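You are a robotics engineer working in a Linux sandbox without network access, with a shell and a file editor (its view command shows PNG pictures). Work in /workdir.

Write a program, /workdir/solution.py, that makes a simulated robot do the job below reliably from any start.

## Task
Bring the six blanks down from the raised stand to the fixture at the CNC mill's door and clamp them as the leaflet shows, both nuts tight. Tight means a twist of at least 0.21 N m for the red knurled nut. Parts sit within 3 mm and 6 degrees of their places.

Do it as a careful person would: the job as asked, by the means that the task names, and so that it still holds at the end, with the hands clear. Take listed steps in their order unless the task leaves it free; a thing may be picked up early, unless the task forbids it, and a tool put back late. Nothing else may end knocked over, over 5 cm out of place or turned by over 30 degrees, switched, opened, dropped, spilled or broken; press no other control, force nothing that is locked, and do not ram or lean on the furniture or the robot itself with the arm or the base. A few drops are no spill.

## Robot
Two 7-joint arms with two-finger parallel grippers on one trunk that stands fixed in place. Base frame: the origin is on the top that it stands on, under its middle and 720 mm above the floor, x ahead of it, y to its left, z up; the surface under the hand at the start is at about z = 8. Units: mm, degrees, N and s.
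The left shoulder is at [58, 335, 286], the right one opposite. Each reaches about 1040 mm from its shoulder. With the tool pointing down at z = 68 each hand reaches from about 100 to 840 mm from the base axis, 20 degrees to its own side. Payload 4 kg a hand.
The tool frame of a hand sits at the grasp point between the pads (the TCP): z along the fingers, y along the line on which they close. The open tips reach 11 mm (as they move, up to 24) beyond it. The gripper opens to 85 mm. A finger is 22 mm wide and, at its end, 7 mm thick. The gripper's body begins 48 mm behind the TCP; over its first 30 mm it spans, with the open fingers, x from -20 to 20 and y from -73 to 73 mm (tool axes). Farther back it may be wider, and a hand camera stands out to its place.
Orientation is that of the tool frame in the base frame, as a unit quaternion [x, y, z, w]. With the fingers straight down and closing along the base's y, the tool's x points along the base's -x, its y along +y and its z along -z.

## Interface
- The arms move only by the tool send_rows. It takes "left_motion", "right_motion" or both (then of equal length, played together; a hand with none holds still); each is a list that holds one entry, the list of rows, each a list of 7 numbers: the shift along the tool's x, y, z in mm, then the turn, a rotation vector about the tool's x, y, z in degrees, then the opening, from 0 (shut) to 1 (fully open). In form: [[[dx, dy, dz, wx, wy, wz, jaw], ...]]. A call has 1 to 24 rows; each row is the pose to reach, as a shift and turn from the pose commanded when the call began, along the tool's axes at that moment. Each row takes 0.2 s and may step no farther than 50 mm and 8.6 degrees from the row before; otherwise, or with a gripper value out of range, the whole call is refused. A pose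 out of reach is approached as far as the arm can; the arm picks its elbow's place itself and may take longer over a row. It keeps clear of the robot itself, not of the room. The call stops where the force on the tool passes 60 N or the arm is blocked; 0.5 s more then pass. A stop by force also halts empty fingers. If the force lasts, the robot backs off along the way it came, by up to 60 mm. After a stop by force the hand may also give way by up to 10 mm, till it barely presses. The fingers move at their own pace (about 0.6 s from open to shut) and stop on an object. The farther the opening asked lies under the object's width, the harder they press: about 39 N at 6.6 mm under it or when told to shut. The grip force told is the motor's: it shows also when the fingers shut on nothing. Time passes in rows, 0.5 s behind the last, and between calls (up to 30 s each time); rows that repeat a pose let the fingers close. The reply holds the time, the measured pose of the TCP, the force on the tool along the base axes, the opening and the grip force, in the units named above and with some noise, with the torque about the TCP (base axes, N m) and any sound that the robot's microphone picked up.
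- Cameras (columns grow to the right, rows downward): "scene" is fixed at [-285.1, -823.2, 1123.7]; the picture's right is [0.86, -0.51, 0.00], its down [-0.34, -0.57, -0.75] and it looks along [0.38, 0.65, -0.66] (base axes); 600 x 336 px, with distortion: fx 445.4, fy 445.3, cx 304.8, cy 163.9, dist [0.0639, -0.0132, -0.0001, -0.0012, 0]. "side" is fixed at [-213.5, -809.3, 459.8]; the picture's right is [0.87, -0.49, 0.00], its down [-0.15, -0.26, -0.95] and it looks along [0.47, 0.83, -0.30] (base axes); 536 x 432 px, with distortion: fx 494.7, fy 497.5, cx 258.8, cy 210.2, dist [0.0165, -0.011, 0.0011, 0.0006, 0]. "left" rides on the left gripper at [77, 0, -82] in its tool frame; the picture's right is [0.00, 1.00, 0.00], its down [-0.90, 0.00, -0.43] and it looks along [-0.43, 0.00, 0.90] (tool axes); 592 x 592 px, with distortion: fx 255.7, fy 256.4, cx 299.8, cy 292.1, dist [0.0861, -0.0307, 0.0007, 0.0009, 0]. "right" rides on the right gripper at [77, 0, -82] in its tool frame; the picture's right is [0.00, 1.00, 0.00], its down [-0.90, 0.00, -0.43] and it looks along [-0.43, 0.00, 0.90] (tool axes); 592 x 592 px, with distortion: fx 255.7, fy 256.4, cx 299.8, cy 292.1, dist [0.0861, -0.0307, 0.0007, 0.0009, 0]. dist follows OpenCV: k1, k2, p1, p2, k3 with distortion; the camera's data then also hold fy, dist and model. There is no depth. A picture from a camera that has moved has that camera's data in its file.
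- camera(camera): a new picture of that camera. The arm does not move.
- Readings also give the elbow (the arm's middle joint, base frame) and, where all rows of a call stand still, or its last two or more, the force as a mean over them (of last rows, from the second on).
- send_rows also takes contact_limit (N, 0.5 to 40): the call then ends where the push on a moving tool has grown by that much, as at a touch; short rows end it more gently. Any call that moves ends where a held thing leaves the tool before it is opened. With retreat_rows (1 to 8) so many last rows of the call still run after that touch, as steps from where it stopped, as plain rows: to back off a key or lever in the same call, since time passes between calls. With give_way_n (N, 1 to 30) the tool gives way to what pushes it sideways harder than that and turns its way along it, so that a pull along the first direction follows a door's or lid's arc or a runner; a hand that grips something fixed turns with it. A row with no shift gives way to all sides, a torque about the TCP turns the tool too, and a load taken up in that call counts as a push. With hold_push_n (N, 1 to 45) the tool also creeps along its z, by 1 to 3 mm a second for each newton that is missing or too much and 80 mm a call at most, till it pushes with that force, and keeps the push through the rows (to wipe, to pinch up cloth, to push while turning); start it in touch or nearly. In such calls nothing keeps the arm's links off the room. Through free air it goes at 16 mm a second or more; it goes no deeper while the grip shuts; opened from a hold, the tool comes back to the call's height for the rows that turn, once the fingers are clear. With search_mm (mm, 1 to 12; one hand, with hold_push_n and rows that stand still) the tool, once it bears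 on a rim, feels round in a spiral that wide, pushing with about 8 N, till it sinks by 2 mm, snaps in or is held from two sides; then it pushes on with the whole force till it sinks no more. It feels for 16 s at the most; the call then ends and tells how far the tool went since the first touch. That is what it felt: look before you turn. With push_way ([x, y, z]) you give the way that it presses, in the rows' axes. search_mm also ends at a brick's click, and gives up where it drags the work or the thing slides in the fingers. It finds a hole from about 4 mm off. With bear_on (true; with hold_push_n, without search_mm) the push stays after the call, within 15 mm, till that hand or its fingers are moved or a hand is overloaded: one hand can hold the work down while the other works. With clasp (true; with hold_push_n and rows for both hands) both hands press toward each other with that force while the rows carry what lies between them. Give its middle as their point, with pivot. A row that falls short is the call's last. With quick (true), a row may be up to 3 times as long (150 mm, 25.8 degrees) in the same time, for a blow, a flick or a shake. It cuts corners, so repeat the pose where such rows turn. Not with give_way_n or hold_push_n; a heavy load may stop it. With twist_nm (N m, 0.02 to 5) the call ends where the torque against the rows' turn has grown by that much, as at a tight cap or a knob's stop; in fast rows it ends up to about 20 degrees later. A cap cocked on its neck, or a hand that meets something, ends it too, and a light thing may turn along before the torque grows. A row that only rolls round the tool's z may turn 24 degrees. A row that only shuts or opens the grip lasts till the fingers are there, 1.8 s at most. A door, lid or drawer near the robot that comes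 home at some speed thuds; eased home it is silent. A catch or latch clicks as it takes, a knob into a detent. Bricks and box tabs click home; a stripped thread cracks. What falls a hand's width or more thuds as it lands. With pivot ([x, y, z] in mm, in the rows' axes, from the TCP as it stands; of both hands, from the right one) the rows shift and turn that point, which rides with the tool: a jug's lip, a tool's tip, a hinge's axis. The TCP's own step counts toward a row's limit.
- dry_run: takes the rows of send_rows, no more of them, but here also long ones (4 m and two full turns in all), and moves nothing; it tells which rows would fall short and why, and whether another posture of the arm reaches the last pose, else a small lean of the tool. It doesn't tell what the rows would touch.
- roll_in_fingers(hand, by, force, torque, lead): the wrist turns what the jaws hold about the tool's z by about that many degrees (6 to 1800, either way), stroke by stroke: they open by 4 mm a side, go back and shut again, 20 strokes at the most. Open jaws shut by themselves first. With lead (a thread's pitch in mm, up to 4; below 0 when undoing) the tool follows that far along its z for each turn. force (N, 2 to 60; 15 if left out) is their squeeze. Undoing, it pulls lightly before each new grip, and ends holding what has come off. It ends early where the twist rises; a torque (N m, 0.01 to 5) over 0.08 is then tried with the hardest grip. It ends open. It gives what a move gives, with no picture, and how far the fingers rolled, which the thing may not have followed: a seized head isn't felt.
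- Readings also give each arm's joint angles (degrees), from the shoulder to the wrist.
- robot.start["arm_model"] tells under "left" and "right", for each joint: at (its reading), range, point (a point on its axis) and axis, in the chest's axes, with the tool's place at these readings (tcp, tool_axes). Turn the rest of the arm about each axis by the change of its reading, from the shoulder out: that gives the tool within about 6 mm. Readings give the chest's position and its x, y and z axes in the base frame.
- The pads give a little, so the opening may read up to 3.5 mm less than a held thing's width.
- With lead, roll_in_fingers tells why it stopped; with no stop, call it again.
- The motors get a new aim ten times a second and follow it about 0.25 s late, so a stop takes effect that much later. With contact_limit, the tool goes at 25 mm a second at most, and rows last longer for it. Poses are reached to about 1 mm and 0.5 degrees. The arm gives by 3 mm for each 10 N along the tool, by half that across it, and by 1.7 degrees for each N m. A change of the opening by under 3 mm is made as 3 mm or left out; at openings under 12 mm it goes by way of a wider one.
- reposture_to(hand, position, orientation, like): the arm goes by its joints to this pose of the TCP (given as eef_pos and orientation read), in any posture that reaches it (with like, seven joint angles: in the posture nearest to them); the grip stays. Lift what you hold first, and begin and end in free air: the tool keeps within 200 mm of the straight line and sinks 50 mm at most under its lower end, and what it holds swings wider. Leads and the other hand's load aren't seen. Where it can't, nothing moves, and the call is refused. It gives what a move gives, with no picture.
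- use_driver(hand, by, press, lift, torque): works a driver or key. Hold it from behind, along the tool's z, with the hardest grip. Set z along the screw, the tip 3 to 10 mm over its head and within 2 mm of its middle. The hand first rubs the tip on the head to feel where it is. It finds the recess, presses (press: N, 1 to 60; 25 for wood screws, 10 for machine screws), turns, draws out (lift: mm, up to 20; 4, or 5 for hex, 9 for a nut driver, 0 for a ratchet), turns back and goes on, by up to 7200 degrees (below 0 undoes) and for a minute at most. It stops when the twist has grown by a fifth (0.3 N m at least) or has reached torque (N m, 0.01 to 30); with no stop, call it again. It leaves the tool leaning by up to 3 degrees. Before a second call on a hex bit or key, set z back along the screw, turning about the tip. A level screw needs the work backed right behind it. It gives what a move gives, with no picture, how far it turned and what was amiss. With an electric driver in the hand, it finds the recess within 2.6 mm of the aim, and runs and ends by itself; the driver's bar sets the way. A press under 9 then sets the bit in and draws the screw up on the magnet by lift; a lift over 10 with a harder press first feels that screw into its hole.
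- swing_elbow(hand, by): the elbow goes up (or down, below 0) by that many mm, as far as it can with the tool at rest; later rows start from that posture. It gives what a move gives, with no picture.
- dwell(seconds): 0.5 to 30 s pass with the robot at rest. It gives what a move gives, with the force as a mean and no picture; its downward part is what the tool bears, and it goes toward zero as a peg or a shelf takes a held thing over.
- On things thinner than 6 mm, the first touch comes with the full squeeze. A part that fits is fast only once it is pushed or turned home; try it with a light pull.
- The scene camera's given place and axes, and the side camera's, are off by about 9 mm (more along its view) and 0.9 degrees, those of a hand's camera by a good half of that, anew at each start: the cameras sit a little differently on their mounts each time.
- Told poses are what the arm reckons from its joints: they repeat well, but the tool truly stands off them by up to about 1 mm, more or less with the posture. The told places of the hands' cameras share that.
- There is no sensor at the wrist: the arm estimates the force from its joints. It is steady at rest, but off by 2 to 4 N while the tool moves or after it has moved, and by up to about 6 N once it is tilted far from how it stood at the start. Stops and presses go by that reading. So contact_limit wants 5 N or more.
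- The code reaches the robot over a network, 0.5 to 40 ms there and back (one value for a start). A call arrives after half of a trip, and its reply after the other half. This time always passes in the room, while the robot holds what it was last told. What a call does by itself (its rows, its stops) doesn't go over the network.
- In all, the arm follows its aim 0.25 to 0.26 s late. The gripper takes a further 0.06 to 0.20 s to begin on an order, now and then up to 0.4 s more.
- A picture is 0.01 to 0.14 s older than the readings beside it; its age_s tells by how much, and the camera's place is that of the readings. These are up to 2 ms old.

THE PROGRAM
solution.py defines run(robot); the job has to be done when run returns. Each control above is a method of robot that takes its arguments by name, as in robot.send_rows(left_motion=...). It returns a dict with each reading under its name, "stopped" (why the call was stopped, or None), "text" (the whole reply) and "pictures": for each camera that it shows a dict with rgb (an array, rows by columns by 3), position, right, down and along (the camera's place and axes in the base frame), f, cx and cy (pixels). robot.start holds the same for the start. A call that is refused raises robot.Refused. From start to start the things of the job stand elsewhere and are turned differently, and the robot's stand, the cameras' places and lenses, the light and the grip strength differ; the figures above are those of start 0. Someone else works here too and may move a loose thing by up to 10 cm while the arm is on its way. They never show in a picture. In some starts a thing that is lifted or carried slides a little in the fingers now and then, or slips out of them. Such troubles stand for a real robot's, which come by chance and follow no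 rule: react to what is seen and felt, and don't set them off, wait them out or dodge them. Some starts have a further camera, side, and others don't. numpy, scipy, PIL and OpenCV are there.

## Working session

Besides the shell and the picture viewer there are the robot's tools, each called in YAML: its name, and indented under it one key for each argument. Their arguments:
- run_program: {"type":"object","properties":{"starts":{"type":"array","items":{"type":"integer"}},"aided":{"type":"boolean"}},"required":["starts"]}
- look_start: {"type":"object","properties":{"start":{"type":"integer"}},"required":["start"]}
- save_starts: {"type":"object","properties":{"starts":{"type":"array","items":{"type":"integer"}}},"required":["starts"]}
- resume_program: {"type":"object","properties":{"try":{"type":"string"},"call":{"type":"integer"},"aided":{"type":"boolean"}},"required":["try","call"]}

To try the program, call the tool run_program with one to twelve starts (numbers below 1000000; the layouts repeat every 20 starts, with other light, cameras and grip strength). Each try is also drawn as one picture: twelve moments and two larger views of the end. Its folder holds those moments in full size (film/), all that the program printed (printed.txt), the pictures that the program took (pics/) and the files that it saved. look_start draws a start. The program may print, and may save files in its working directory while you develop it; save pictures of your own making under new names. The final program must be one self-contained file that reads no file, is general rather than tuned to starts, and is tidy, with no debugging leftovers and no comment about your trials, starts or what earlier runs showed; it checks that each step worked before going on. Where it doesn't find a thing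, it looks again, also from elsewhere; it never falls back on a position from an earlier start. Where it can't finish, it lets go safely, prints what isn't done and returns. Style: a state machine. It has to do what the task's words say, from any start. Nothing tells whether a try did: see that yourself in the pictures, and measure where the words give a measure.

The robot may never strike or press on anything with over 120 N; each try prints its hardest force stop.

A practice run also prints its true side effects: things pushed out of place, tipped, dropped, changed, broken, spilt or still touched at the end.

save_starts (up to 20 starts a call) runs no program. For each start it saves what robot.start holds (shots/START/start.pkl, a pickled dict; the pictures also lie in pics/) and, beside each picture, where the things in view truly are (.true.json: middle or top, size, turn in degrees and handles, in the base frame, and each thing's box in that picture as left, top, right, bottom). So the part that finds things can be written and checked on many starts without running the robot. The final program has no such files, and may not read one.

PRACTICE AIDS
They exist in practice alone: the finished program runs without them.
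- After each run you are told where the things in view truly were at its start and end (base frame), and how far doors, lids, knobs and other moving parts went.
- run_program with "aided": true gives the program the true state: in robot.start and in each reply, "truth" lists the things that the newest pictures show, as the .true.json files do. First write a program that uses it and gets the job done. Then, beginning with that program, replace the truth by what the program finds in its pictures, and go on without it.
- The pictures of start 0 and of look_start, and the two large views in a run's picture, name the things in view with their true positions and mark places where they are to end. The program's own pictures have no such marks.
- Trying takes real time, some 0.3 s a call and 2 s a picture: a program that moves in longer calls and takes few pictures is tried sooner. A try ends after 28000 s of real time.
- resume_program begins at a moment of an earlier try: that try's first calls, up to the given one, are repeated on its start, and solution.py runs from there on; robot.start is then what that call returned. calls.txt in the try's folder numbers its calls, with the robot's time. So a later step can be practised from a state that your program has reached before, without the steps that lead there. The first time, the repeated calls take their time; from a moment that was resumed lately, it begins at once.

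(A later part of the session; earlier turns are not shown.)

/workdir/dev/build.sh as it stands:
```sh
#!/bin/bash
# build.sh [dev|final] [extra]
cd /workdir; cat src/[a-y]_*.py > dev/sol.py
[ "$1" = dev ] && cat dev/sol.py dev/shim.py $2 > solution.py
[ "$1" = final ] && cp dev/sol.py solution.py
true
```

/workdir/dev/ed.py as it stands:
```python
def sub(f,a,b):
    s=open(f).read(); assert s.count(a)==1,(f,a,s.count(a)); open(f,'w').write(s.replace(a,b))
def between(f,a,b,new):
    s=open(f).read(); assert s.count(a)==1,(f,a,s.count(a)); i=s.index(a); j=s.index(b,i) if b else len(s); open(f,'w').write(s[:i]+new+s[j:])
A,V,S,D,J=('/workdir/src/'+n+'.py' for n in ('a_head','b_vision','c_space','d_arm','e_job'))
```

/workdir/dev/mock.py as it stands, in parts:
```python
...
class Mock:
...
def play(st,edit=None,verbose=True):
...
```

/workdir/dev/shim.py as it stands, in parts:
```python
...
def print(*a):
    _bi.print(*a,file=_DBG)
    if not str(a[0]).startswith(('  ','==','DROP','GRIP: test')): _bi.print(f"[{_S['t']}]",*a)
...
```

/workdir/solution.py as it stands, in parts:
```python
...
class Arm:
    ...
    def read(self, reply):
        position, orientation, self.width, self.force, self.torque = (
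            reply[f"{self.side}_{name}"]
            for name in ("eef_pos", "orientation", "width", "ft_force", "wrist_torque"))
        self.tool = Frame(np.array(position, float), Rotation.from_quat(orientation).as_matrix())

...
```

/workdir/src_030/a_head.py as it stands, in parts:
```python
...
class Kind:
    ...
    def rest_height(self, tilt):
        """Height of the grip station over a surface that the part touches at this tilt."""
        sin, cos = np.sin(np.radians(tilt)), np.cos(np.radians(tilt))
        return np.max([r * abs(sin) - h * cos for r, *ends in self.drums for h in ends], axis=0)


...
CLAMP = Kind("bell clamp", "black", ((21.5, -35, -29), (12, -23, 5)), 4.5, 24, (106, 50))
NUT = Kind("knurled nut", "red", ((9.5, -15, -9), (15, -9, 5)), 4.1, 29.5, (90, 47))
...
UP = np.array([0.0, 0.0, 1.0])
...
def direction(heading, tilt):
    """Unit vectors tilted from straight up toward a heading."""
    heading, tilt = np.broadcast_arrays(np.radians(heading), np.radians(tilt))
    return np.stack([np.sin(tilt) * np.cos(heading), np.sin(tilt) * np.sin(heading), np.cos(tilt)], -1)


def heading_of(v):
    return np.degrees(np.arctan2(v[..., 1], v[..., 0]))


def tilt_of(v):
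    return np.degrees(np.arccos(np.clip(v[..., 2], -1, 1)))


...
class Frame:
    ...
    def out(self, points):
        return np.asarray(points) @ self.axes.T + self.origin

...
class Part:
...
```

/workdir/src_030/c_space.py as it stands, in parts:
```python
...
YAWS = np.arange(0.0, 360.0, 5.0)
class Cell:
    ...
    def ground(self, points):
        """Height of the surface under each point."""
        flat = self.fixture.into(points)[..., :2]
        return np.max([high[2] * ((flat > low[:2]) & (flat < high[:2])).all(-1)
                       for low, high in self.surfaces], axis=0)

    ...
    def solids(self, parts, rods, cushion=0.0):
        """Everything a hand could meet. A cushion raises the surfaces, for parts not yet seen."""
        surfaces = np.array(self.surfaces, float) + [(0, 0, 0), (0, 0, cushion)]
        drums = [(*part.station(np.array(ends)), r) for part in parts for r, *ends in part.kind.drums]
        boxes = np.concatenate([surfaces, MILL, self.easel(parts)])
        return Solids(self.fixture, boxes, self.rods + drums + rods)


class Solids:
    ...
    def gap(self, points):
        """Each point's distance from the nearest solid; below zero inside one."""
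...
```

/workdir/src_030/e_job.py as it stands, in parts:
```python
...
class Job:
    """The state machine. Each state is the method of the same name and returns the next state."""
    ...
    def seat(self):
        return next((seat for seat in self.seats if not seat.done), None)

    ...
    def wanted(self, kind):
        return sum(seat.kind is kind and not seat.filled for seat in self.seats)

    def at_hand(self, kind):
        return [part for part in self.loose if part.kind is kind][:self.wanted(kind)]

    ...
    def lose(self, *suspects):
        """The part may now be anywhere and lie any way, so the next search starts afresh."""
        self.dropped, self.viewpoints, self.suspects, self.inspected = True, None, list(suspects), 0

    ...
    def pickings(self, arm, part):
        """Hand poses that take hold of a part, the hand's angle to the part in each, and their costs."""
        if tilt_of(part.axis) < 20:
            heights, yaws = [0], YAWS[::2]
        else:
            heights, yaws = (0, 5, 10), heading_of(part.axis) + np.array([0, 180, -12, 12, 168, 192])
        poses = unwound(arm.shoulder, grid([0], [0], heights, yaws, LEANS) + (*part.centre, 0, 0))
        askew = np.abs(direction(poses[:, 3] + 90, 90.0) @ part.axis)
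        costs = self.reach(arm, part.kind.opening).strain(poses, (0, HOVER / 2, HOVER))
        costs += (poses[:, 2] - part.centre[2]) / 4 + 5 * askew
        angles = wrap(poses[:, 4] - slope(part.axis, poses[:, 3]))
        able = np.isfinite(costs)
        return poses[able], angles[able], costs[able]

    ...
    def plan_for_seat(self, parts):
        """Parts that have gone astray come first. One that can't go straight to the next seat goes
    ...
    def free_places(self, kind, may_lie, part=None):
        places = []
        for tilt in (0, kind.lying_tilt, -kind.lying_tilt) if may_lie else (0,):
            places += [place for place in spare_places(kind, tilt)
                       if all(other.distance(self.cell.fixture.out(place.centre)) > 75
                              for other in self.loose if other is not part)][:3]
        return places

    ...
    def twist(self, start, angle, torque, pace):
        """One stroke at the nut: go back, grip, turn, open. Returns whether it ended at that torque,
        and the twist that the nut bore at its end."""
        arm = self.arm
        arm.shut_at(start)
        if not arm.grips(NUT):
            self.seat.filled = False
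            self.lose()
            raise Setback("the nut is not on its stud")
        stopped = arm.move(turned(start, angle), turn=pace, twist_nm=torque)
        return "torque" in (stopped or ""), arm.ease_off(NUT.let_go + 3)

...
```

View /tmp/sheet.png

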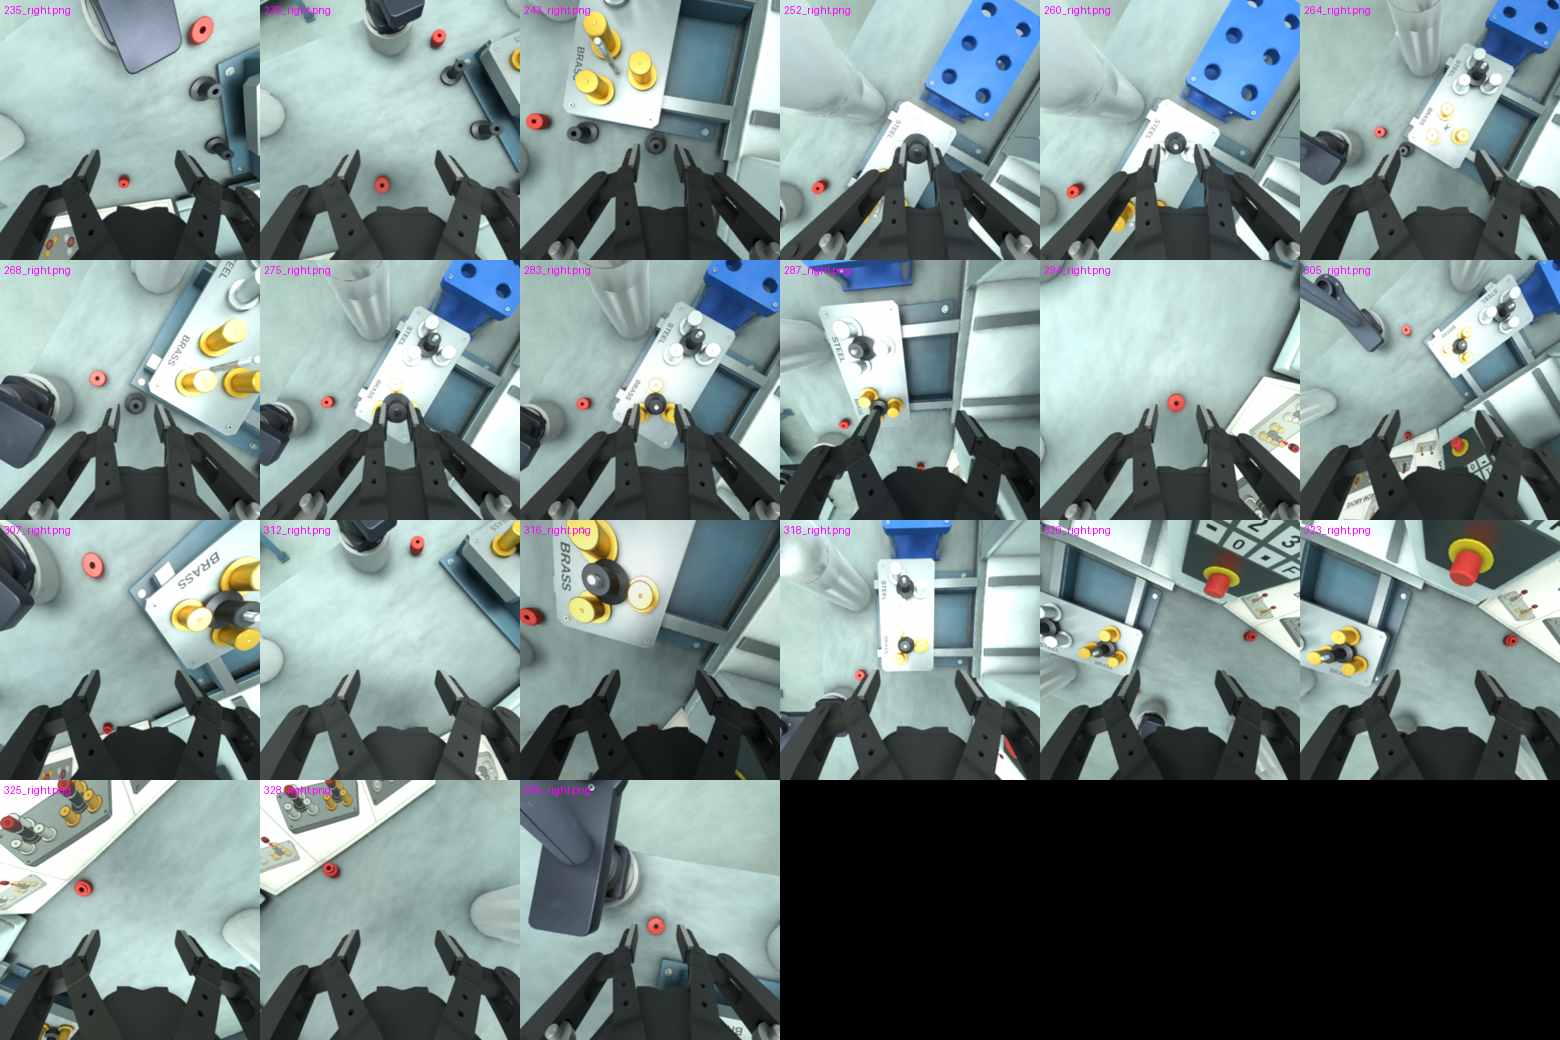

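```bash
cd /workdir && cat > dev/u1.py <<'EOF'
# plans for parts dropped at random on the bench, with the fixture loaded as far as their turn
from mock import *
from multiprocessing import Pool
def one(a):
    st,seed,kind,tilt=a; kind={'n':NUT,'c':CLAMP}[kind]; rng=np.random.default_rng(seed)
    m=Mock(st); J=Job(m); J.cell=m.cell
    for arm in J.arms: arm.fixture=m.cell.fixture
    for s in J.seats[:9 if kind is NUT else 7]: s.done=s.filled=True
    S=m.cell.solids([],[])
    while True:
        p=m.cell.fixture.out([rng.uniform(-230,170),rng.uniform(-480,130),0]); 
        if m.cell.ground(p)==0 and S.gap(p+24*UP)>22: break
    part=Part(kind,p+kind.rest_height(tilt)*UP,direction(rng.uniform(0,360),float(tilt)) if tilt<180 else -UP,.8); J.loose=[part]
    t=time.time(); pl=J.plan_for_seat([part])
    return pl and pl.place.tilt, time.time()-t
if __name__=='__main__':
    for kind,tilt in (('n',180),('n',90),('n',47),('c',106),('c',180)):
        with Pool(2) as P: R=P.map(one,[(s%20,s,kind,tilt) for s in range(60)])
        from collections import Counter
        print(kind,tilt,Counter(r[0] for r in R),'max t %.1f'%max(r[1] for r in R))
EOF
cd dev && export OMP_NUM_THREADS=1 OPENBLAS_NUM_THREADS=1 && python u1.py && cat > e34.py <<'EOF'
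from ed import *
sub(J,'''        if tilt_of(part.axis) < 20:
            heights, yaws = [0], YAWS[::2]
        else:
            heights, yaws = (0, 5, 10), heading_of(part.axis) + np.array([0, 180, -12, 12, 168, 192])
''','''        tilt, along = tilt_of(part.axis), heading_of(part.axis) + np.array([0, 180, -12, 12, 168, 192])
        heights = (0, 5, 10) if tilt > 20 else (0,)
        yaws = along if 20 < tilt < 160 else YAWS[::2]
''')
sub(J,'''(0, kind.lying_tilt, -kind.lying_tilt) if may_lie''','''(0, kind.lying_tilt, -kind.lying_tilt, 180) if may_lie''')
sub(J,'''                self.lose()
                seat.done, self.dropped, self.setbacks, self.tried = True, False, 0, []
''','''                standing = sum(part.is_upright for part in self.at_hand(seat.kind))
                dropped = self.dropped and standing < self.wanted(seat.kind)
                self.lose()
                seat.done, self.dropped, self.setbacks, self.tried = True, dropped, 0, []
''')
EOF
python e34.py && bash build.sh none && python u1.py; cat x_drop.py x_slip.py
```

```text
n 180 Counter({90: 38, -90: 13, None: 9}) max t 0.7
n 90 Counter({0: 31, 90: 23, None: 4, -90: 2}) max t 0.7
n 47 Counter({0: 49, 90: 6, None: 4, -90: 1}) max t 0.7
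c 106 Counter({106: 29, 0: 26, None: 4, -106: 1}) max t 0.6
c 180 Counter({None: 60}) max t 0.3
n 180 Counter({90: 55, -90: 4, None: 1}) max t 1.0
n 90 Counter({0: 31, 90: 23, None: 4, -90: 2}) max t 0.7
n 47 Counter({0: 49, 90: 6, None: 4, -90: 1}) max t 0.7
c 106 Counter({106: 29, 0: 26, None: 4, -106: 1}) max t 0.7
c 180 Counter({None: 60}) max t 1.0

_H={'rng':None}
def _drop(job):
    a=job.arm; rng=_H['rng']; k=a.load.kind; o=(k.width+25)/85
    p=a.pose; yaw=p[3]
    if k.bore:
        R=job.reach(a,k.width+25); ls=[l for l in range(-45,66,5) if np.isfinite(R.strain(np.array([[*p[:3],yaw,x] for x in np.linspace(p[4],l,8)]),(0,-20))).all()] or [p[4]]
        l=max(ls,key=lambda l:abs(l-p[4])); q=np.array([*p[:2],p[2]-20,yaw,l])
    else: q=p+(0,0,-rng.uniform(0,30),0,rng.choice([-1,1])*rng.uniform(8,16))
    a.move(q); ld=a.load; a.load=None; a.set_opening(k.width+25); a.move(p); a.set_opening(0); a.load=ld
    print('DROP',job.seat.name,q.round())
    raise Setback('test slip')
def _hook(job,state):
    if _H['rng'] is None:
        st=job.arms[0].robot.start; key=round(float(st['pictures']['scene']['position'][0]),1)
        _H['rng']=rng=np.random.default_rng(int(st['pictures']['left']['rgb'].sum())); _H['off']=key in _NORMAL
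        if _H['off']: return
        S=job.seats; S[1].kind,S[3].kind,S[1].name,S[3].name=S[3].kind,S[1].kind,S[3].name,S[1].name
        _H['plan']={S[i].name for i in (0,1,7,8,9)}; S[7].centre[2]-=6; S[7].entry+=6; S[7].hover+=6
        for i in (2,3,4,5,6): S[i].done=True
        def skip(s): s.seat.done=True; s.setbacks=0; s.lose(); s.dropped=False; s.tried=[]; s.arm.move(raised(s.arm.pose,40)); print('THREADED'); return State.CHOOSE
        Job.run_down=skip
    if _H['off'] or job.seat is None: return
    if state=='CARRY' and job.seat.name in _H['plan']: _H['plan'].remove(job.seat.name); _drop(job)
    if state=='CHECK': print('PUT',job.seat.name)
    if state=='CHOOSE' and (job.setbacks>=9 or (job.viewpoints==[] and not job.can_search)):
        print('GAVE UP',job.seat.name); job.seat.done=True; job.setbacks=0; job.lose(); job.dropped=False; job.tried=[]
_NORMAL= [471.0, 16.7]

_H={'rng':None,'plan':set()}
def _grip(self):
    arm, part = self.arm, self.plan.part
    if self.seat.name not in _H['plan']: return _G(self)
    _H['plan'].remove(self.seat.name)
    self.loose = [other for other in self.loose if other.is_apart(part)]
    arm.move(raised(self.pick, 45)); arm.creep(self.pick, shift=5); arm.set_opening(0)
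    ld=part.seen_from(arm.tool); n=int(_H['rng'].integers(2,5))
    poses=raised(self.pick,np.array([12,24,36,48,60,60,60.]))
    arm.play(poses,[0]*n+[part.kind.width+8]*(7-n)); arm.set_opening(0); arm.load=ld
    print('DROP',self.seat.name,n)
    raise Setback('test slip')
_G=Job.grip; Job.grip=_grip
_eo=Arm.ease_off
def _eo2(a,o):
    t=_eo(a,o); print(f'  HELDTW {t:.2f}'); return t
Arm.ease_off=_eo2
def _hook(job,state):
    if _H['rng'] is None:
        st=job.arms[0].robot.start
        _H['rng']=np.random.default_rng(int(st['pictures']['left']['rgb'].sum()))
        _H['plan']={s.name for s in job.seats[:6]}
```

```bash
cd /workdir && bash dev/build.sh final && awk 'length>108' solution.py; cd dev && export OMP_NUM_THREADS=1 OPENBLAS_NUM_THREADS=1 && python smoke.py 0 | tail -1; cat > u2.py <<'EOF'
from mock import *
def ed(xy):
    def f(m):
        n=[p for p in m.parts if p.kind is NUT][1]; n.centre=np.array([*xy,5.]); n.axis=-UP
    return f
for xy in ((370,-160),(372,60),(10,120)):
    J,m,msg,log=play(0,ed(xy),False); print(xy,msg,log[16:])
EOF
python u2.py 2>&1 | cut -c1-900
```

```text
The fixture is loaded and both nuts are tight.
(370, -160) ['The knurled nut over the steel blanks bears 0.30 N m.', 'CHOOSE: no knurled nut is in sight and in reach', 'The knurled nut over the brass blanks bears 0.30 N m.', 'The fixture is loaded and both nuts are tight.'] ['sR(303,250 y-95 l-0)', 'sR(233,160 y-90 l20)', 'sR(283,30 y-160 l10)', 'sR(123,50 y-50 l10)', 'sR(213,-20 y-90 l20)', 'sR(183,-130 y-170 l0)', 'sR(233,-210 y-30 l0)', 'sL(243,280 y80 l20)', 'sL(243,400 y160 l10)', 'sL(233,510 y110 l20)', 'sL(103,490 y170 l0)', 'sL(213,550 y-60 l0)', 'gR(65,89 y10 l25)', 'lR(213,316 y-35 l25)', 'stroker[265.   0.]/150', 'sR(168,181 y-134 l30)', 'sR(233,160 y-90 l20)',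 'sR(123,50 y-50 l10)', 'sR(283,30 y-160 l10)', 'sR(213,-20 y-90 l20)', 'sR(183,-130 y-170 l0)', 'sR(233,-210 y-30 l0)', 'sL(243,280 y80 l20)', 'sL(243,400 y160 l10)', 'sL(103,490 y170 l0)', 'sL(233,510 y110 l20)', 'sL(213,550 y-60 l0)', 'sL(213,680 y130 l15)', 'iL(2
(372, 60) ['The knurled nut over the steel blanks bears 0.30 N m.', 'CHOOSE: no knurled nut is in sight and in reach', 'The knurled nut over the brass blanks bears 0.30 N m.', 'The fixture is loaded and both nuts are tight.'] ['sR(303,250 y-95 l-0)', 'sR(233,160 y-90 l20)', 'sR(283,30 y-160 l10)', 'sR(123,50 y-50 l10)', 'sR(213,-20 y-90 l20)', 'sR(183,-130 y-170 l0)', 'sR(233,-210 y-30 l0)', 'sL(243,280 y80 l20)', 'sL(243,400 y160 l10)', 'sL(233,510 y110 l20)', 'sL(103,490 y170 l0)', 'sL(213,550 y-60 l0)', 'gR(65,89 y10 l25)', 'lR(213,316 y-35 l25)', 'stroker[265.   0.]/150', 'sR(168,181 y-134 l30)', 'sR(233,160 y-90 l20)', 'sR(123,50 y-50 l10)', 'sR(283,30 y-160 l10)', 'sR(213,-20 y-90 l20)', 'sR(183,-130 y-170 l0)', 'sR(233,-210 y-30 l0)', 'sL(243,280 y80 l20)', 'sL(243,400 y160 l10)', 'sL(103,490 y170 l0)', 'sL(233,510 y110 l20)', 'sL(213,550 y-60 l0)', 'sL(213,680 y130 l15)', 'iL(213
(10, 120) ['The knurled nut over the steel blanks bears 0.30 N m.', 'CHOOSE: no knurled nut is in sight and in reach', 'The knurled nut over the brass blanks bears 0.30 N m.', 'The fixture is loaded and both nuts are tight.'] ['sR(303,250 y-95 l-0)', 'sR(233,160 y-90 l20)', 'sR(283,30 y-160 l10)', 'sR(123,50 y-50 l10)', 'sR(213,-20 y-90 l20)', 'sR(183,-130 y-170 l0)', 'sR(233,-210 y-30 l0)', 'sL(243,280 y80 l20)', 'sL(243,400 y160 l10)', 'sL(233,510 y110 l20)', 'sL(103,490 y170 l0)', 'sL(213,550 y-60 l0)', 'gR(65,89 y10 l25)', 'lR(213,316 y-35 l25)', 'stroker[265.   0.]/150', 'sR(168,181 y-134 l30)', 'sR(233,160 y-90 l20)',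 'sR(123,50 y-50 l10)', 'sR(283,30 y-160 l10)', 'sR(213,-20 y-90 l20)', 'sR(183,-130 y-170 l0)', 'sR(233,-210 y-30 l0)', 'sL(243,280 y80 l20)', 'sL(243,400 y160 l10)', 'sL(103,490 y170 l0)', 'sL(233,510 y110 l20)', 'sL(213,550 y-60 l0)', 'sL(213,680 y130 l15)', 'iL(213
```

run_program:
  starts: [80,83,84,85,86,87,88,89,90,91,92,100]

```text
start 80: the program ran to its end; ended at 934 s after 447 calls; force stops 0; side effects: none; picture: runs/031_start80/film.png
truly, at the start (base frame, mm): steel flange blank middle [204.0, 593.0, 111.0], turned -90.0 degrees; steel flange blank middle [204.0, 457.0, 111.0], turned -90.0 degrees; steel flange blank middle [276.0, 525.0, 111.0], turned -90.0 degrees; brass flange blank middle [204.0, 525.0, 111.0], turned -90.0 degrees; brass flange blank middle [276.0, 593.0, 111.0], turned -90.0 degrees; brass flange blank middle [276.0, 457.0, 111.0], turned -90.0 degrees; bell clamp middle [152.0, 88.0, 20.0], turned 106.0 degrees; bell clamp middle [287.0, 87.0, 20.0], turned 70.0 degrees; red knurled nut middle [66.0, 89.0, 10.0], turned 26.0 degrees; red knurled nut middle [299.0, -152.0, 10.0], turned 24.0 degrees; bench mill door middle [409.0, 548.0, 229.0], slid to 305.0 (shut 0.0, open 305.0)
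truly, at the end (base frame, mm): steel flange blank middle [195.0, 347.0, 78.0], turned -140.0 degrees; steel flange blank middle [195.0, 285.0, 78.0], turned -79.0 degrees; steel flange blank middle [249.0, 316.0, 78.0], turned -134.0 degrees; brass flange blank middle [195.0, 215.0, 78.0], turned -155.0 degrees; brass flange blank middle [195.0, 153.0, 78.0], turned -16.0 degrees; brass flange blank middle [249.0, 184.0, 78.0], turned -145.0 degrees; bell clamp middle [213.0, 317.0, 93.0], turned 106.0 degrees; bell clamp middle [212.0, 184.0, 93.0], turned 117.0 degrees; red knurled nut middle [213.0, 316.0, 123.0], turned -50.0 degrees; red knurled nut middle [213.0, 184.0, 123.0], turned -8.0 degrees; leaflet middle [474.0, -285.0, 133.0], turned -102.0 degrees
truly, parts that move: bench mill door slides from 0 (shut) to 305 (open) mm: 305 at the start, 305 to 305 on the way, 305 at the end
The knurled nut over the steel blanks bears 0.27 N m.
The knurled nut over the brass blanks bears 0.21 N m.
The fixture is loaded and both nuts are tight.

start 83: the program ran to its end; ended at 958 s after 489 calls; force stops 0; side effects: none; picture: runs/031_start83/film.png
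truly, at the start (base frame, mm): steel flange blank middle [204.0, 693.0, 111.0], turned -90.0 degrees; steel flange blank middle [204.0, 557.0, 111.0], turned -90.0 degrees; steel flange blank middle [276.0, 625.0, 111.0], turned -90.0 degrees; brass flange blank middle [204.0, 625.0, 111.0], turned -90.0 degrees; brass flange blank middle [276.0, 693.0, 111.0], turned -90.0 degrees; brass flange blank middle [276.0, 557.0, 111.0], turned -90.0 degrees; bell clamp middle [262.0, 184.0, 20.0], turned 23.0 degrees; bell clamp middle [151.0, 14.0, 20.0], turned -156.0 degrees; red knurled nut middle [79.0, 165.0, 10.0], turned 52.0 degrees; red knurled nut middle [153.0, 104.0, 10.0], turned -88.0 degrees; bench mill door middle [408.0, 648.0, 229.0], slid to 305.0 (shut 0.0, open 305.0); leaflet middle [461.0, -185.0, 133.0], turned -102.0 degrees
truly, at the end (base frame, mm): steel flange blank middle [195.0, 448.0, 78.0], turned -95.0 degrees; steel flange blank middle [249.0, 416.0, 78.0], turned -115.0 degrees; steel flange blank middle [195.0, 385.0, 78.0], turned -159.0 degrees; brass flange blank middle [249.0, 284.0, 78.0], turned -100.0 degrees; brass flange blank middle [195.0, 253.0, 78.0], turned 15.0 degrees; brass flange blank middle [195.0, 316.0, 78.0], turned -55.0 degrees; bell clamp middle [213.0, 417.0, 93.0], turned 70.0 degrees; bell clamp middle [214.0, 284.0, 93.0], turned -132.0 degrees; red knurled nut middle [213.0, 284.0, 123.0], turned 20.0 degrees; red knurled nut middle [213.0, 416.0, 123.0], turned -130.0 degrees; leaflet middle [461.0, -185.0, 133.0], turned -102.0 degrees
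truly, parts that move: bench mill door slides from 0 (shut) to 305 (open) mm: 305 at the start, 305 to 305 on the way, 305 at the end
The knurled nut over the steel blanks bears 0.25 N m.
The knurled nut over the brass blanks bears 0.34 N m.
The fixture is loaded and both nuts are tight.

start 84: the program ran to its end; ended at 952 s after 449 calls; force stops 0; side effects: none; picture: runs/031_start84/film.png
truly, at the start (base frame, mm): steel flange blank middle [204.0, 593.0, 111.0], turned -90.0 degrees; steel flange blank middle [204.0, 457.0, 111.0], turned -90.0 degrees; steel flange blank middle [276.0, 525.0, 111.0], turned -90.0 degrees; brass flange blank middle [204.0, 525.0, 111.0], turned -90.0 degrees; brass flange blank middle [276.0, 593.0, 111.0], turned -90.0 degrees; brass flange blank middle [276.0, 457.0, 111.0], turned -90.0 degrees; bell clamp middle [220.0, 62.0, 20.0], turned 114.0 degrees; bell clamp middle [165.0, -106.0, 20.0], turned 70.0 degrees; red knurled nut middle [156.0, 39.0, 10.0], turned 18.0 degrees; red knurled nut middle [167.0, -20.0, 10.0], turned -109.0 degrees; bench mill door middle [408.0, 548.0, 229.0], slid to 305.0 (shut 0.0, open 305.0)
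truly, at the end (base frame, mm): steel flange blank middle [195.0, 347.0, 78.0], turned -145.0 degrees; steel flange blank middle [195.0, 285.0, 78.0], turned -80.0 degrees; steel flange blank middle [249.0, 316.0, 78.0], turned -135.0 degrees; brass flange blank middle [195.0, 215.0, 78.0], turned -155.0 degrees; brass flange blank middle [195.0, 153.0, 78.0], turned -19.0 degrees; brass flange blank middle [249.0, 184.0, 78.0], turned -145.0 degrees; bell clamp middle [212.0, 316.0, 93.0], turned 105.0 degrees; bell clamp middle [212.0, 184.0, 93.0], turned 68.0 degrees; red knurled nut middle [213.0, 316.0, 123.0], turned -19.0 degrees; red knurled nut middle [213.0, 184.0, 123.0], turned -140.0 degrees; leaflet middle [458.0, -269.0, 133.0], turned -100.0 degrees
truly, parts that move: bench mill door slides from 0 (shut) to 305 (open) mm: 305 at the start, 305 to 305 on the way, 305 at the end
The knurled nut over the steel blanks bears 0.24 N m.
The knurled nut over the brass blanks bears 0.28 N m.
The fixture is loaded and both nuts are tight.

start 85: the program ran to its end; ended at 931 s after 452 calls; force stops 0; side effects: none; picture: runs/031_start85/film.png
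truly, at the start (base frame, mm): steel flange blank middle [204.0, 643.0, 111.0], turned -90.0 degrees; steel flange blank middle [204.0, 507.0, 111.0], turned -90.0 degrees; steel flange blank middle [276.0, 575.0, 111.0], turned -90.0 degrees; brass flange blank middle [204.0, 575.0, 111.0], turned -90.0 degrees; brass flange blank middle [276.0, 643.0, 111.0], turned -90.0 degrees; brass flange blank middle [276.0, 507.0, 111.0], turned -90.0 degrees; bell clamp middle [361.0, 107.0, 20.0], turned 173.0 degrees; bell clamp middle [200.0, -41.0, 20.0], turned 174.0 degrees; red knurled nut middle [247.0, 79.0, 10.0], turned 114.0 degrees; red knurled nut middle [140.0, 92.0, 10.0], turned 52.0 degrees; bench mill door middle [409.0, 598.0, 229.0], slid to 305.0 (shut 0.0, open 305.0)
truly, at the end (base frame, mm): steel flange blank middle [195.0, 397.0, 78.0], turned -115.0 degrees; steel flange blank middle [249.0, 366.0, 78.0], turned -115.0 degrees; steel flange blank middle [195.0, 335.0, 78.0], turned -165.0 degrees; brass flange blank middle [195.0, 265.0, 78.0], turned -155.0 degrees; brass flange blank middle [195.0, 203.0, 78.0], turned 0.0 degrees; brass flange blank middle [249.0, 234.0, 78.0], turned -154.0 degrees; bell clamp middle [214.0, 234.0, 93.0], turned -158.0 degrees; bell clamp middle [213.0, 365.0, 93.0], turned 174.0 degrees; red knurled nut middle [213.0, 234.0, 123.0], turned 88.0 degrees; red knurled nut middle [213.0, 366.0, 123.0], turned 8.0 degrees; leaflet middle [532.0, -234.0, 133.0], turned -103.0 degrees
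truly, parts that move: bench mill door slides from 0 (shut) to 305 (open) mm: 305 at the start, 305 to 305 on the way, 305 at the end
The knurled nut over the steel blanks bears 0.36 N m.
The knurled nut over the brass blanks bears 0.43 N m.
The fixture is loaded and both nuts are tight.

start 86: the program ran to its end; ended at 1016 s after 501 calls; force stops 0; side effects: none; picture: runs/031_start86/film.png
truly, at the start (base frame, mm): steel flange blank middle [204.0, 693.0, 111.0], turned -90.0 degrees; steel flange blank middle [204.0, 557.0, 111.0], turned -90.0 degrees; steel flange blank middle [276.0, 625.0, 111.0], turned -90.0 degrees; brass flange blank middle [204.0, 625.0, 111.0], turned -90.0 degrees; brass flange blank middle [276.0, 693.0, 111.0], turned -90.0 degrees; brass flange blank middle [276.0, 557.0, 111.0], turned -90.0 degrees; bell clamp middle [378.0, 181.0, 20.0], turned -88.0 degrees; bell clamp middle [227.0, 93.0, 20.0], turned 44.0 degrees; red knurled nut middle [16.0, 236.0, 10.0], turned 8.0 degrees; red knurled nut middle [82.0, 147.0, 10.0], turned 171.0 degrees; bench mill door middle [409.0, 648.0, 229.0], slid to 305.0 (shut 0.0, open 305.0); leaflet middle [483.0, -185.0, 133.0], turned -103.0 degrees
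truly, at the end (base frame, mm): steel flange blank middle [195.0, 447.0, 78.0], turned -95.0 degrees; steel flange blank middle [249.0, 416.0, 78.0], turned -115.0 degrees; steel flange blank middle [195.0, 385.0, 78.0], turned -156.0 degrees; brass flange blank middle [249.0, 284.0, 78.0], turned -100.0 degrees; brass flange blank middle [195.0, 253.0, 78.0], turned 15.0 degrees; brass flange blank middle [195.0, 316.0, 78.0], turned -60.0 degrees; bell clamp middle [213.0, 284.0, 93.0], turned 27.0 degrees; bell clamp middle [213.0, 417.0, 93.0], turned 115.0 degrees; red knurled nut middle [213.0, 284.0, 123.0], turned -32.0 degrees; red knurled nut middle [213.0, 416.0, 123.0], turned 116.0 degrees; leaflet middle [483.0, -185.0, 133.0], turned -103.0 degrees
truly, parts that move: bench mill door slides from 0 (shut) to 305 (open) mm: 305 at the start, 305 to 305 on the way, 305 at the end
GRIP: the fingers did not shut on the knurled nut
The knurled nut over the steel blanks bears 0.22 N m.
The knurled nut over the brass blanks bears 0.23 N m.
The fixture is loaded and both nuts are tight.

start 87: the program ran to its end; ended at 906 s after 438 calls; force stops 0; side effects: none; picture: runs/031_start87/film.png
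truly, at the start (base frame, mm): steel flange blank middle [204.0, 643.0, 111.0], turned -90.0 degrees; steel flange blank middle [204.0, 507.0, 111.0], turned -90.0 degrees; steel flange blank middle [276.0, 575.0, 111.0], turned -90.0 degrees; brass flange blank middle [204.0, 575.0, 111.0], turned -90.0 degrees; brass flange blank middle [276.0, 643.0, 111.0], turned -90.0 degrees; brass flange blank middle [276.0, 507.0, 111.0], turned -90.0 degrees; bell clamp middle [364.0, 94.0, 20.0], turned -86.0 degrees; bell clamp middle [266.0, 11.0, 20.0], turned 17.0 degrees; red knurled nut middle [205.0, 143.0, 10.0], turned 46.0 degrees; red knurled nut middle [92.0, 92.0, 10.0], turned -177.0 degrees; bench mill door middle [408.0, 598.0, 229.0], slid to 305.0 (shut 0.0, open 305.0)
truly, at the end (base frame, mm): steel flange blank middle [195.0, 397.0, 78.0], turned -115.0 degrees; steel flange blank middle [249.0, 366.0, 78.0], turned -115.0 degrees; steel flange blank middle [195.0, 335.0, 78.0], turned -168.0 degrees; brass flange blank middle [249.0, 235.0, 78.0], turned -98.0 degrees; brass flange blank middle [195.0, 203.0, 78.0], turned 1.0 degrees; brass flange blank middle [195.0, 265.0, 78.0], turned -86.0 degrees; bell clamp middle [213.0, 235.0, 93.0], turned -56.0 degrees; bell clamp middle [212.0, 366.0, 93.0], turned 27.0 degrees; red knurled nut middle [213.0, 234.0, 123.0], turned 86.0 degrees; red knurled nut middle [213.0, 366.0, 123.0], turned 130.0 degrees; leaflet middle [474.0, -235.0, 133.0], turned -101.0 degrees
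truly, parts that move: bench mill door slides from 0 (shut) to 305 (open) mm: 305 at the start, 305 to 305 on the way, 305 at the end
The knurled nut over the steel blanks bears 0.23 N m.
The knurled nut over the brass blanks bears 0.23 N m.
The fixture is loaded and both nuts are tight.

start 88: the program ran to its end; ended at 1012 s after 496 calls; force stops 0; side effects: none; picture: runs/031_start88/film.png
truly, at the start (base frame, mm): steel flange blank middle [204.0, 693.0, 111.0], turned -90.0 degrees; steel flange blank middle [204.0, 557.0, 111.0], turned -90.0 degrees; steel flange blank middle [276.0, 625.0, 111.0], turned -90.0 degrees; brass flange blank middle [204.0, 625.0, 111.0], turned -90.0 degrees; brass flange blank middle [276.0, 693.0, 111.0], turned -90.0 degrees; brass flange blank middle [276.0, 557.0, 111.0], turned -90.0 degrees; bell clamp middle [379.0, 162.0, 20.0], turned -30.0 degrees; bell clamp middle [282.0, 66.0, 20.0], turned -50.0 degrees; red knurled nut middle [271.0, 173.0, 10.0], turned -48.0 degrees; red knurled nut middle [185.0, 115.0, 10.0], turned 135.0 degrees; bench mill door middle [409.0, 648.0, 229.0], slid to 305.0 (shut 0.0, open 305.0); leaflet middle [468.0, -189.0, 133.0], turned -102.0 degrees
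truly, at the end (base frame, mm): steel flange blank middle [195.0, 447.0, 78.0], turned -95.0 degrees; steel flange blank middle [249.0, 416.0, 78.0], turned -115.0 degrees; steel flange blank middle [195.0, 385.0, 78.0], turned -155.0 degrees; brass flange blank middle [249.0, 284.0, 78.0], turned -100.0 degrees; brass flange blank middle [195.0, 253.0, 78.0], turned 14.0 degrees; brass flange blank middle [195.0, 315.0, 78.0], turned 45.0 degrees; bell clamp middle [213.0, 284.0, 93.0], turned 98.0 degrees; bell clamp middle [213.0, 417.0, 93.0], turned 36.0 degrees; red knurled nut middle [213.0, 284.0, 123.0], turned -67.0 degrees; red knurled nut middle [213.0, 416.0, 123.0], turned 102.0 degrees; leaflet middle [468.0, -189.0, 133.0], turned -102.0 degrees
truly, parts that move: bench mill door slides from 0 (shut) to 305 (open) mm: 305 at the start, 305 to 305 on the way, 305 at the end
The knurled nut over the steel blanks bears 0.21 N m.
The knurled nut over the brass blanks bears 0.31 N m.
The fixture is loaded and both nuts are tight.

start 89: the program ran to its end; ended at 1034 s after 505 calls; force stops 0; side effects: none; picture: runs/031_start89/film.png
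truly, at the start (base frame, mm): steel flange blank middle [204.0, 693.0, 111.0], turned -90.0 degrees; steel flange blank middle [204.0, 557.0, 111.0], turned -90.0 degrees; steel flange blank middle [276.0, 625.0, 111.0], turned -90.0 degrees; brass flange blank middle [204.0, 625.0, 111.0], turned -90.0 degrees; brass flange blank middle [276.0, 693.0, 111.0], turned -90.0 degrees; brass flange blank middle [276.0, 557.0, 111.0], turned -90.0 degrees; bell clamp middle [169.0, 29.0, 20.0], turned -5.0 degrees; bell clamp middle [379.0, 8.0, 20.0], turned 58.0 degrees; red knurled nut middle [164.0, 161.0, 10.0], turned -139.0 degrees; red knurled nut middle [24.0, 83.0, 10.0], turned -100.0 degrees; bench mill door middle [409.0, 648.0, 229.0], slid to 305.0 (shut 0.0, open 305.0); leaflet middle [563.0, -184.0, 133.0], turned -100.0 degrees
truly, at the end (base frame, mm): steel flange blank middle [195.0, 447.0, 78.0], turned -95.0 degrees; steel flange blank middle [249.0, 416.0, 78.0], turned -115.0 degrees; steel flange blank middle [195.0, 385.0, 78.0], turned -155.0 degrees; brass flange blank middle [249.0, 284.0, 78.0], turned -100.0 degrees; brass flange blank middle [195.0, 253.0, 78.0], turned 15.0 degrees; brass flange blank middle [195.0, 316.0, 78.0], turned 45.0 degrees; bell clamp middle [213.0, 417.0, 93.0], turned 95.0 degrees; bell clamp middle [213.0, 284.0, 93.0], turned 93.0 degrees; red knurled nut middle [213.0, 416.0, 123.0], turned -172.0 degrees; red knurled nut middle [213.0, 284.0, 123.0], turned -176.0 degrees; leaflet middle [563.0, -184.0, 133.0], turned -100.0 degrees
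truly, parts that move: bench mill door slides from 0 (shut) to 305 (open) mm: 305 at the start, 305 to 305 on the way, 305 at the end
GRIP: the bell clamp slipped
RELEASE: the right hand did not get to its aim
The knurled nut over the steel blanks bears 0.31 N m.
The knurled nut over the brass blanks bears 0.26 N m.
The fixture is loaded and both nuts are tight.

start 90: the program ran to its end; ended at 1074 s after 537 calls; force stops 0; side effects: none; picture: runs/031_start90/film.png
truly, at the start (base frame, mm): steel flange blank middle [204.0, 693.0, 111.0], turned -90.0 degrees; steel flange blank middle [204.0, 557.0, 111.0], turned -90.0 degrees; steel flange blank middle [276.0, 625.0, 111.0], turned -90.0 degrees; brass flange blank middle [204.0, 625.0, 111.0], turned -90.0 degrees; brass flange blank middle [276.0, 693.0, 111.0], turned -90.0 degrees; brass flange blank middle [276.0, 557.0, 111.0], turned -90.0 degrees; bell clamp middle [180.0, 173.0, 20.0], turned -75.0 degrees; bell clamp middle [274.0, 140.0, 20.0], turned 34.0 degrees; red knurled nut middle [14.0, 256.0, 10.0], turned -84.0 degrees; red knurled nut middle [68.0, 228.0, 10.0], turned 108.0 degrees; bench mill door middle [408.0, 648.0, 229.0], slid to 305.0 (shut 0.0, open 305.0); leaflet middle [552.0, -168.0, 133.0], turned -96.0 degrees
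truly, at the end (base frame, mm): steel flange blank middle [195.0, 447.0, 78.0], turned -95.0 degrees; steel flange blank middle [249.0, 416.0, 78.0], turned -115.0 degrees; steel flange blank middle [195.0, 385.0, 78.0], turned -155.0 degrees; brass flange blank middle [249.0, 284.0, 78.0], turned -100.0 degrees; brass flange blank middle [195.0, 253.0, 78.0], turned 14.0 degrees; brass flange blank middle [195.0, 316.0, 78.0], turned -55.0 degrees; bell clamp middle [212.0, 285.0, 93.0], turned -76.0 degrees; bell clamp middle [212.0, 416.0, 93.0], turned 96.0 degrees; red knurled nut middle [213.0, 284.0, 123.0], turned -107.0 degrees; red knurled nut middle [213.0, 416.0, 123.0], turned 67.0 degrees; leaflet middle [552.0, -168.0, 133.0], turned -96.0 degrees
truly, parts that move: bench mill door slides from 0 (shut) to 305 (open) mm: 305 at the start, 305 to 305 on the way, 305 at the end
GRIP: the fingers did not shut on the bell clamp
The knurled nut over the steel blanks bears 0.30 N m.
The knurled nut over the brass blanks bears 0.33 N m.
The fixture is loaded and both nuts are tight.

start 91: the program ran to its end; ended at 919 s after 437 calls; force stops 0; side effects: none; picture: runs/031_start91/film.png
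truly, at the start (base frame, mm): steel flange blank middle [204.0, 593.0, 111.0], turned -90.0 degrees; steel flange blank middle [204.0, 457.0, 111.0], turned -90.0 degrees; steel flange blank middle [276.0, 525.0, 111.0], turned -90.0 degrees; brass flange blank middle [204.0, 525.0, 111.0], turned -90.0 degrees; brass flange blank middle [276.0, 593.0, 111.0], turned -90.0 degrees; brass flange blank middle [276.0, 457.0, 111.0], turned -90.0 degrees; bell clamp middle [184.0, 32.0, 20.0], turned -137.0 degrees; bell clamp middle [156.0, -83.0, 20.0], turned 177.0 degrees; red knurled nut middle [25.0, 163.0, 10.0], turned 94.0 degrees; red knurled nut middle [214.0, -115.0, 10.0], turned -5.0 degrees; bench mill door middle [409.0, 548.0, 229.0], slid to 305.0 (shut 0.0, open 305.0)
truly, at the end (base frame, mm): steel flange blank middle [195.0, 347.0, 78.0], turned -148.0 degrees; steel flange blank middle [195.0, 285.0, 78.0], turned -70.0 degrees; steel flange blank middle [249.0, 316.0, 78.0], turned -135.0 degrees; brass flange blank middle [195.0, 215.0, 78.0], turned -60.0 degrees; brass flange blank middle [195.0, 153.0, 78.0], turned -20.0 degrees; brass flange blank middle [249.0, 184.0, 78.0], turned -163.0 degrees; bell clamp middle [213.0, 316.0, 93.0], turned -136.0 degrees; bell clamp middle [212.0, 184.0, 93.0], turned 176.0 degrees; red knurled nut middle [213.0, 316.0, 123.0], turned 61.0 degrees; red knurled nut middle [213.0, 184.0, 123.0], turned -54.0 degrees; leaflet middle [449.0, -274.0, 133.0], turned -103.0 degrees
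truly, parts that move: bench mill door slides from 0 (shut) to 305 (open) mm: 305 at the start, 305 to 305 on the way, 305 at the end
The knurled nut over the steel blanks bears 0.26 N m.
The knurled nut over the brass blanks bears 0.31 N m.
The fixture is loaded and both nuts are tight.

start 92: the program ran to its end; ended at 922 s after 439 calls; force stops 0; side effects: none; picture: runs/031_start92/film.png
truly, at the start (base frame, mm): steel flange blank middle [204.0, 593.0, 111.0], turned -90.0 degrees; steel flange blank middle [204.0, 457.0, 111.0], turned -90.0 degrees; steel flange blank middle [276.0, 525.0, 111.0], turned -90.0 degrees; brass flange blank middle [204.0, 525.0, 111.0], turned -90.0 degrees; brass flange blank middle [276.0, 593.0, 111.0], turned -90.0 degrees; brass flange blank middle [276.0, 457.0, 111.0], turned -90.0 degrees; bell clamp middle [131.0, 85.0, 20.0], turned 87.0 degrees; bell clamp middle [287.0, -134.0, 20.0], turned -155.0 degrees; red knurled nut middle [190.0, 27.0, 10.0], turned 77.0 degrees; red knurled nut middle [189.0, -45.0, 10.0], turned 9.0 degrees; bench mill door middle [409.0, 548.0, 229.0], slid to 305.0 (shut 0.0, open 305.0)
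truly, at the end (base frame, mm): steel flange blank middle [195.0, 347.0, 78.0], turned -140.0 degrees; steel flange blank middle [195.0, 284.0, 78.0], turned -75.0 degrees; steel flange blank middle [249.0, 316.0, 78.0], turned -135.0 degrees; brass flange blank middle [195.0, 215.0, 78.0], turned -60.0 degrees; brass flange blank middle [195.0, 152.0, 78.0], turned 16.0 degrees; brass flange blank middle [249.0, 184.0, 78.0], turned -160.0 degrees; bell clamp middle [213.0, 184.0, 93.0], turned 87.0 degrees; bell clamp middle [213.0, 316.0, 93.0], turned -158.0 degrees; red knurled nut middle [213.0, 316.0, 123.0], turned 31.0 degrees; red knurled nut middle [213.0, 184.0, 123.0], turned -57.0 degrees; leaflet middle [549.0, -284.0, 133.0], turned -102.0 degrees
truly, parts that move: bench mill door slides from 0 (shut) to 305 (open) mm: 305 at the start, 305 to 305 on the way, 305 at the end
LOWER: the brass blank has turned in the fingers
The knurled nut over the steel blanks bears 0.32 N m.
The knurled nut over the brass blanks bears 0.42 N m.
The fixture is loaded and both nuts are tight.

start 100: the program ran to its end; ended at 969 s after 456 calls; force stops 0; side effects: none; picture: runs/031_start100/film.png
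truly, at the start (base frame, mm): steel flange blank middle [204.0, 593.0, 111.0], turned -90.0 degrees; steel flange blank middle [204.0, 457.0, 111.0], turned -90.0 degrees; steel flange blank middle [276.0, 525.0, 111.0], turned -90.0 degrees; brass flange blank middle [204.0, 525.0, 111.0], turned -90.0 degrees; brass flange blank middle [276.0, 593.0, 111.0], turned -90.0 degrees; brass flange blank middle [276.0, 457.0, 111.0], turned -90.0 degrees; bell clamp middle [152.0, 88.0, 20.0], turned 106.0 degrees; bell clamp middle [287.0, 87.0, 20.0], turned 70.0 degrees; red knurled nut middle [66.0, 89.0, 10.0], turned 26.0 degrees; red knurled nut middle [299.0, -152.0, 10.0], turned 24.0 degrees; bench mill door middle [409.0, 548.0, 229.0], slid to 305.0 (shut 0.0, open 305.0)
truly, at the end (base frame, mm): steel flange blank middle [195.0, 347.0, 78.0], turned -146.0 degrees; steel flange blank middle [195.0, 285.0, 78.0], turned -85.0 degrees; steel flange blank middle [248.0, 316.0, 78.0], turned -135.0 degrees; brass flange blank middle [195.0, 215.0, 78.0], turned -60.0 degrees; brass flange blank middle [195.0, 153.0, 78.0], turned -18.0 degrees; brass flange blank middle [249.0, 184.0, 78.0], turned -160.0 degrees; bell clamp middle [213.0, 316.0, 93.0], turned 101.0 degrees; bell clamp middle [213.0, 185.0, 93.0], turned 64.0 degrees; red knurled nut middle [213.0, 316.0, 123.0], turned -63.0 degrees; red knurled nut middle [213.0, 184.0, 123.0], turned -14.0 degrees; leaflet middle [474.0, -285.0, 133.0], turned -102.0 degrees
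truly, parts that move: bench mill door slides from 0 (shut) to 305 (open) mm: 305 at the start, 305 to 305 on the way, 305 at the end
GRIP: the bell clamp slipped
The knurled nut over the steel blanks bears 0.29 N m.
The knurled nut over the brass blanks bears 0.27 N m.
The fixture is loaded and both nuts are tight.
```

```bash
cd /workdir && wc -l solution.py && python3 -c "import ast;ast.parse(open('solution.py').read());print('parses')" && for d in runs/031_start*; do cmp solution.py $d/solution.py && echo "same as $d"; done; grep -nE "open\(|pickle|truth|imwrite|np\.load|np\.save" solution.py; echo "--- endings"; for d in $(ls -d runs/* | tail -12); do cmp -s solution.py $d/solution.py && s=same || s=DIFFERENT; echo "== $d ($s)"; grep -iE "twist|N m|tight" $d/printed.txt | tail -4; tail -1 $d/printed.txt; done
```

```text
1703 solution.py
parses
same as runs/031_start100
same as runs/031_start80
same as runs/031_start83
same as runs/031_start84
same as runs/031_start85
same as runs/031_start86
same as runs/031_start87
same as runs/031_start88
same as runs/031_start89
same as runs/031_start90
same as runs/031_start91
same as runs/031_start92
--- endings
== runs/031_start100 (same)
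The knurled nut over the steel blanks bears 0.29 N m.
The knurled nut over the brass blanks bears 0.27 N m.
The fixture is loaded and both nuts are tight.
The fixture is loaded and both nuts are tight.
== runs/031_start80 (same)
The knurled nut over the steel blanks bears 0.27 N m.
The knurled nut over the brass blanks bears 0.21 N m.
The fixture is loaded and both nuts are tight.
The fixture is loaded and both nuts are tight.
== runs/031_start83 (same)
The knurled nut over the steel blanks bears 0.25 N m.
The knurled nut over the brass blanks bears 0.34 N m.
The fixture is loaded and both nuts are tight.
The fixture is loaded and both nuts are tight.
== runs/031_start84 (same)
The knurled nut over the steel blanks bears 0.24 N m.
The knurled nut over the brass blanks bears 0.28 N m.
The fixture is loaded and both nuts are tight.
The fixture is loaded and both nuts are tight.
== runs/031_start85 (same)
The knurled nut over the steel blanks bears 0.36 N m.
The knurled nut over the brass blanks bears 0.43 N m.
The fixture is loaded and both nuts are tight.
The fixture is loaded and both nuts are tight.
== runs/031_start86 (same)
The knurled nut over the steel blanks bears 0.22 N m.
The knurled nut over the brass blanks bears 0.23 N m.
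The fixture is loaded and both nuts are tight.
The fixture is loaded and both nuts are tight.
== runs/031_start87 (same)
The knurled nut over the steel blanks bears 0.23 N m.
The knurled nut over the brass blanks bears 0.23 N m.
The fixture is loaded and both nuts are tight.
The fixture is loaded and both nuts are tight.
== runs/031_start88 (same)
The knurled nut over the steel blanks bears 0.21 N m.
The knurled nut over the brass blanks bears 0.31 N m.
The fixture is loaded and both nuts are tight.
The fixture is loaded and both nuts are tight.
== runs/031_start89 (same)
The knurled nut over the steel blanks bears 0.31 N m.
The knurled nut over the brass blanks bears 0.26 N m.
The fixture is loaded and both nuts are tight.
The fixture is loaded and both nuts are tight.
== runs/031_start90 (same)
The knurled nut over the steel blanks bears 0.30 N m.
The knurled nut over the brass blanks bears 0.33 N m.
The fixture is loaded and both nuts are tight.
The fixture is loaded and both nuts are tight.
== runs/031_start91 (same)
The knurled nut over the steel blanks bears 0.26 N m.
The knurled nut over the brass blanks bears 0.31 N m.
The fixture is loaded and both nuts are tight.
The fixture is loaded and both nuts are tight.
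== runs/031_start92 (same)
The knurled nut over the steel blanks bears 0.32 N m.
The knurled nut over the brass blanks bears 0.42 N m.
The fixture is loaded and both nuts are tight.
The fixture is loaded and both nuts are tight.
```

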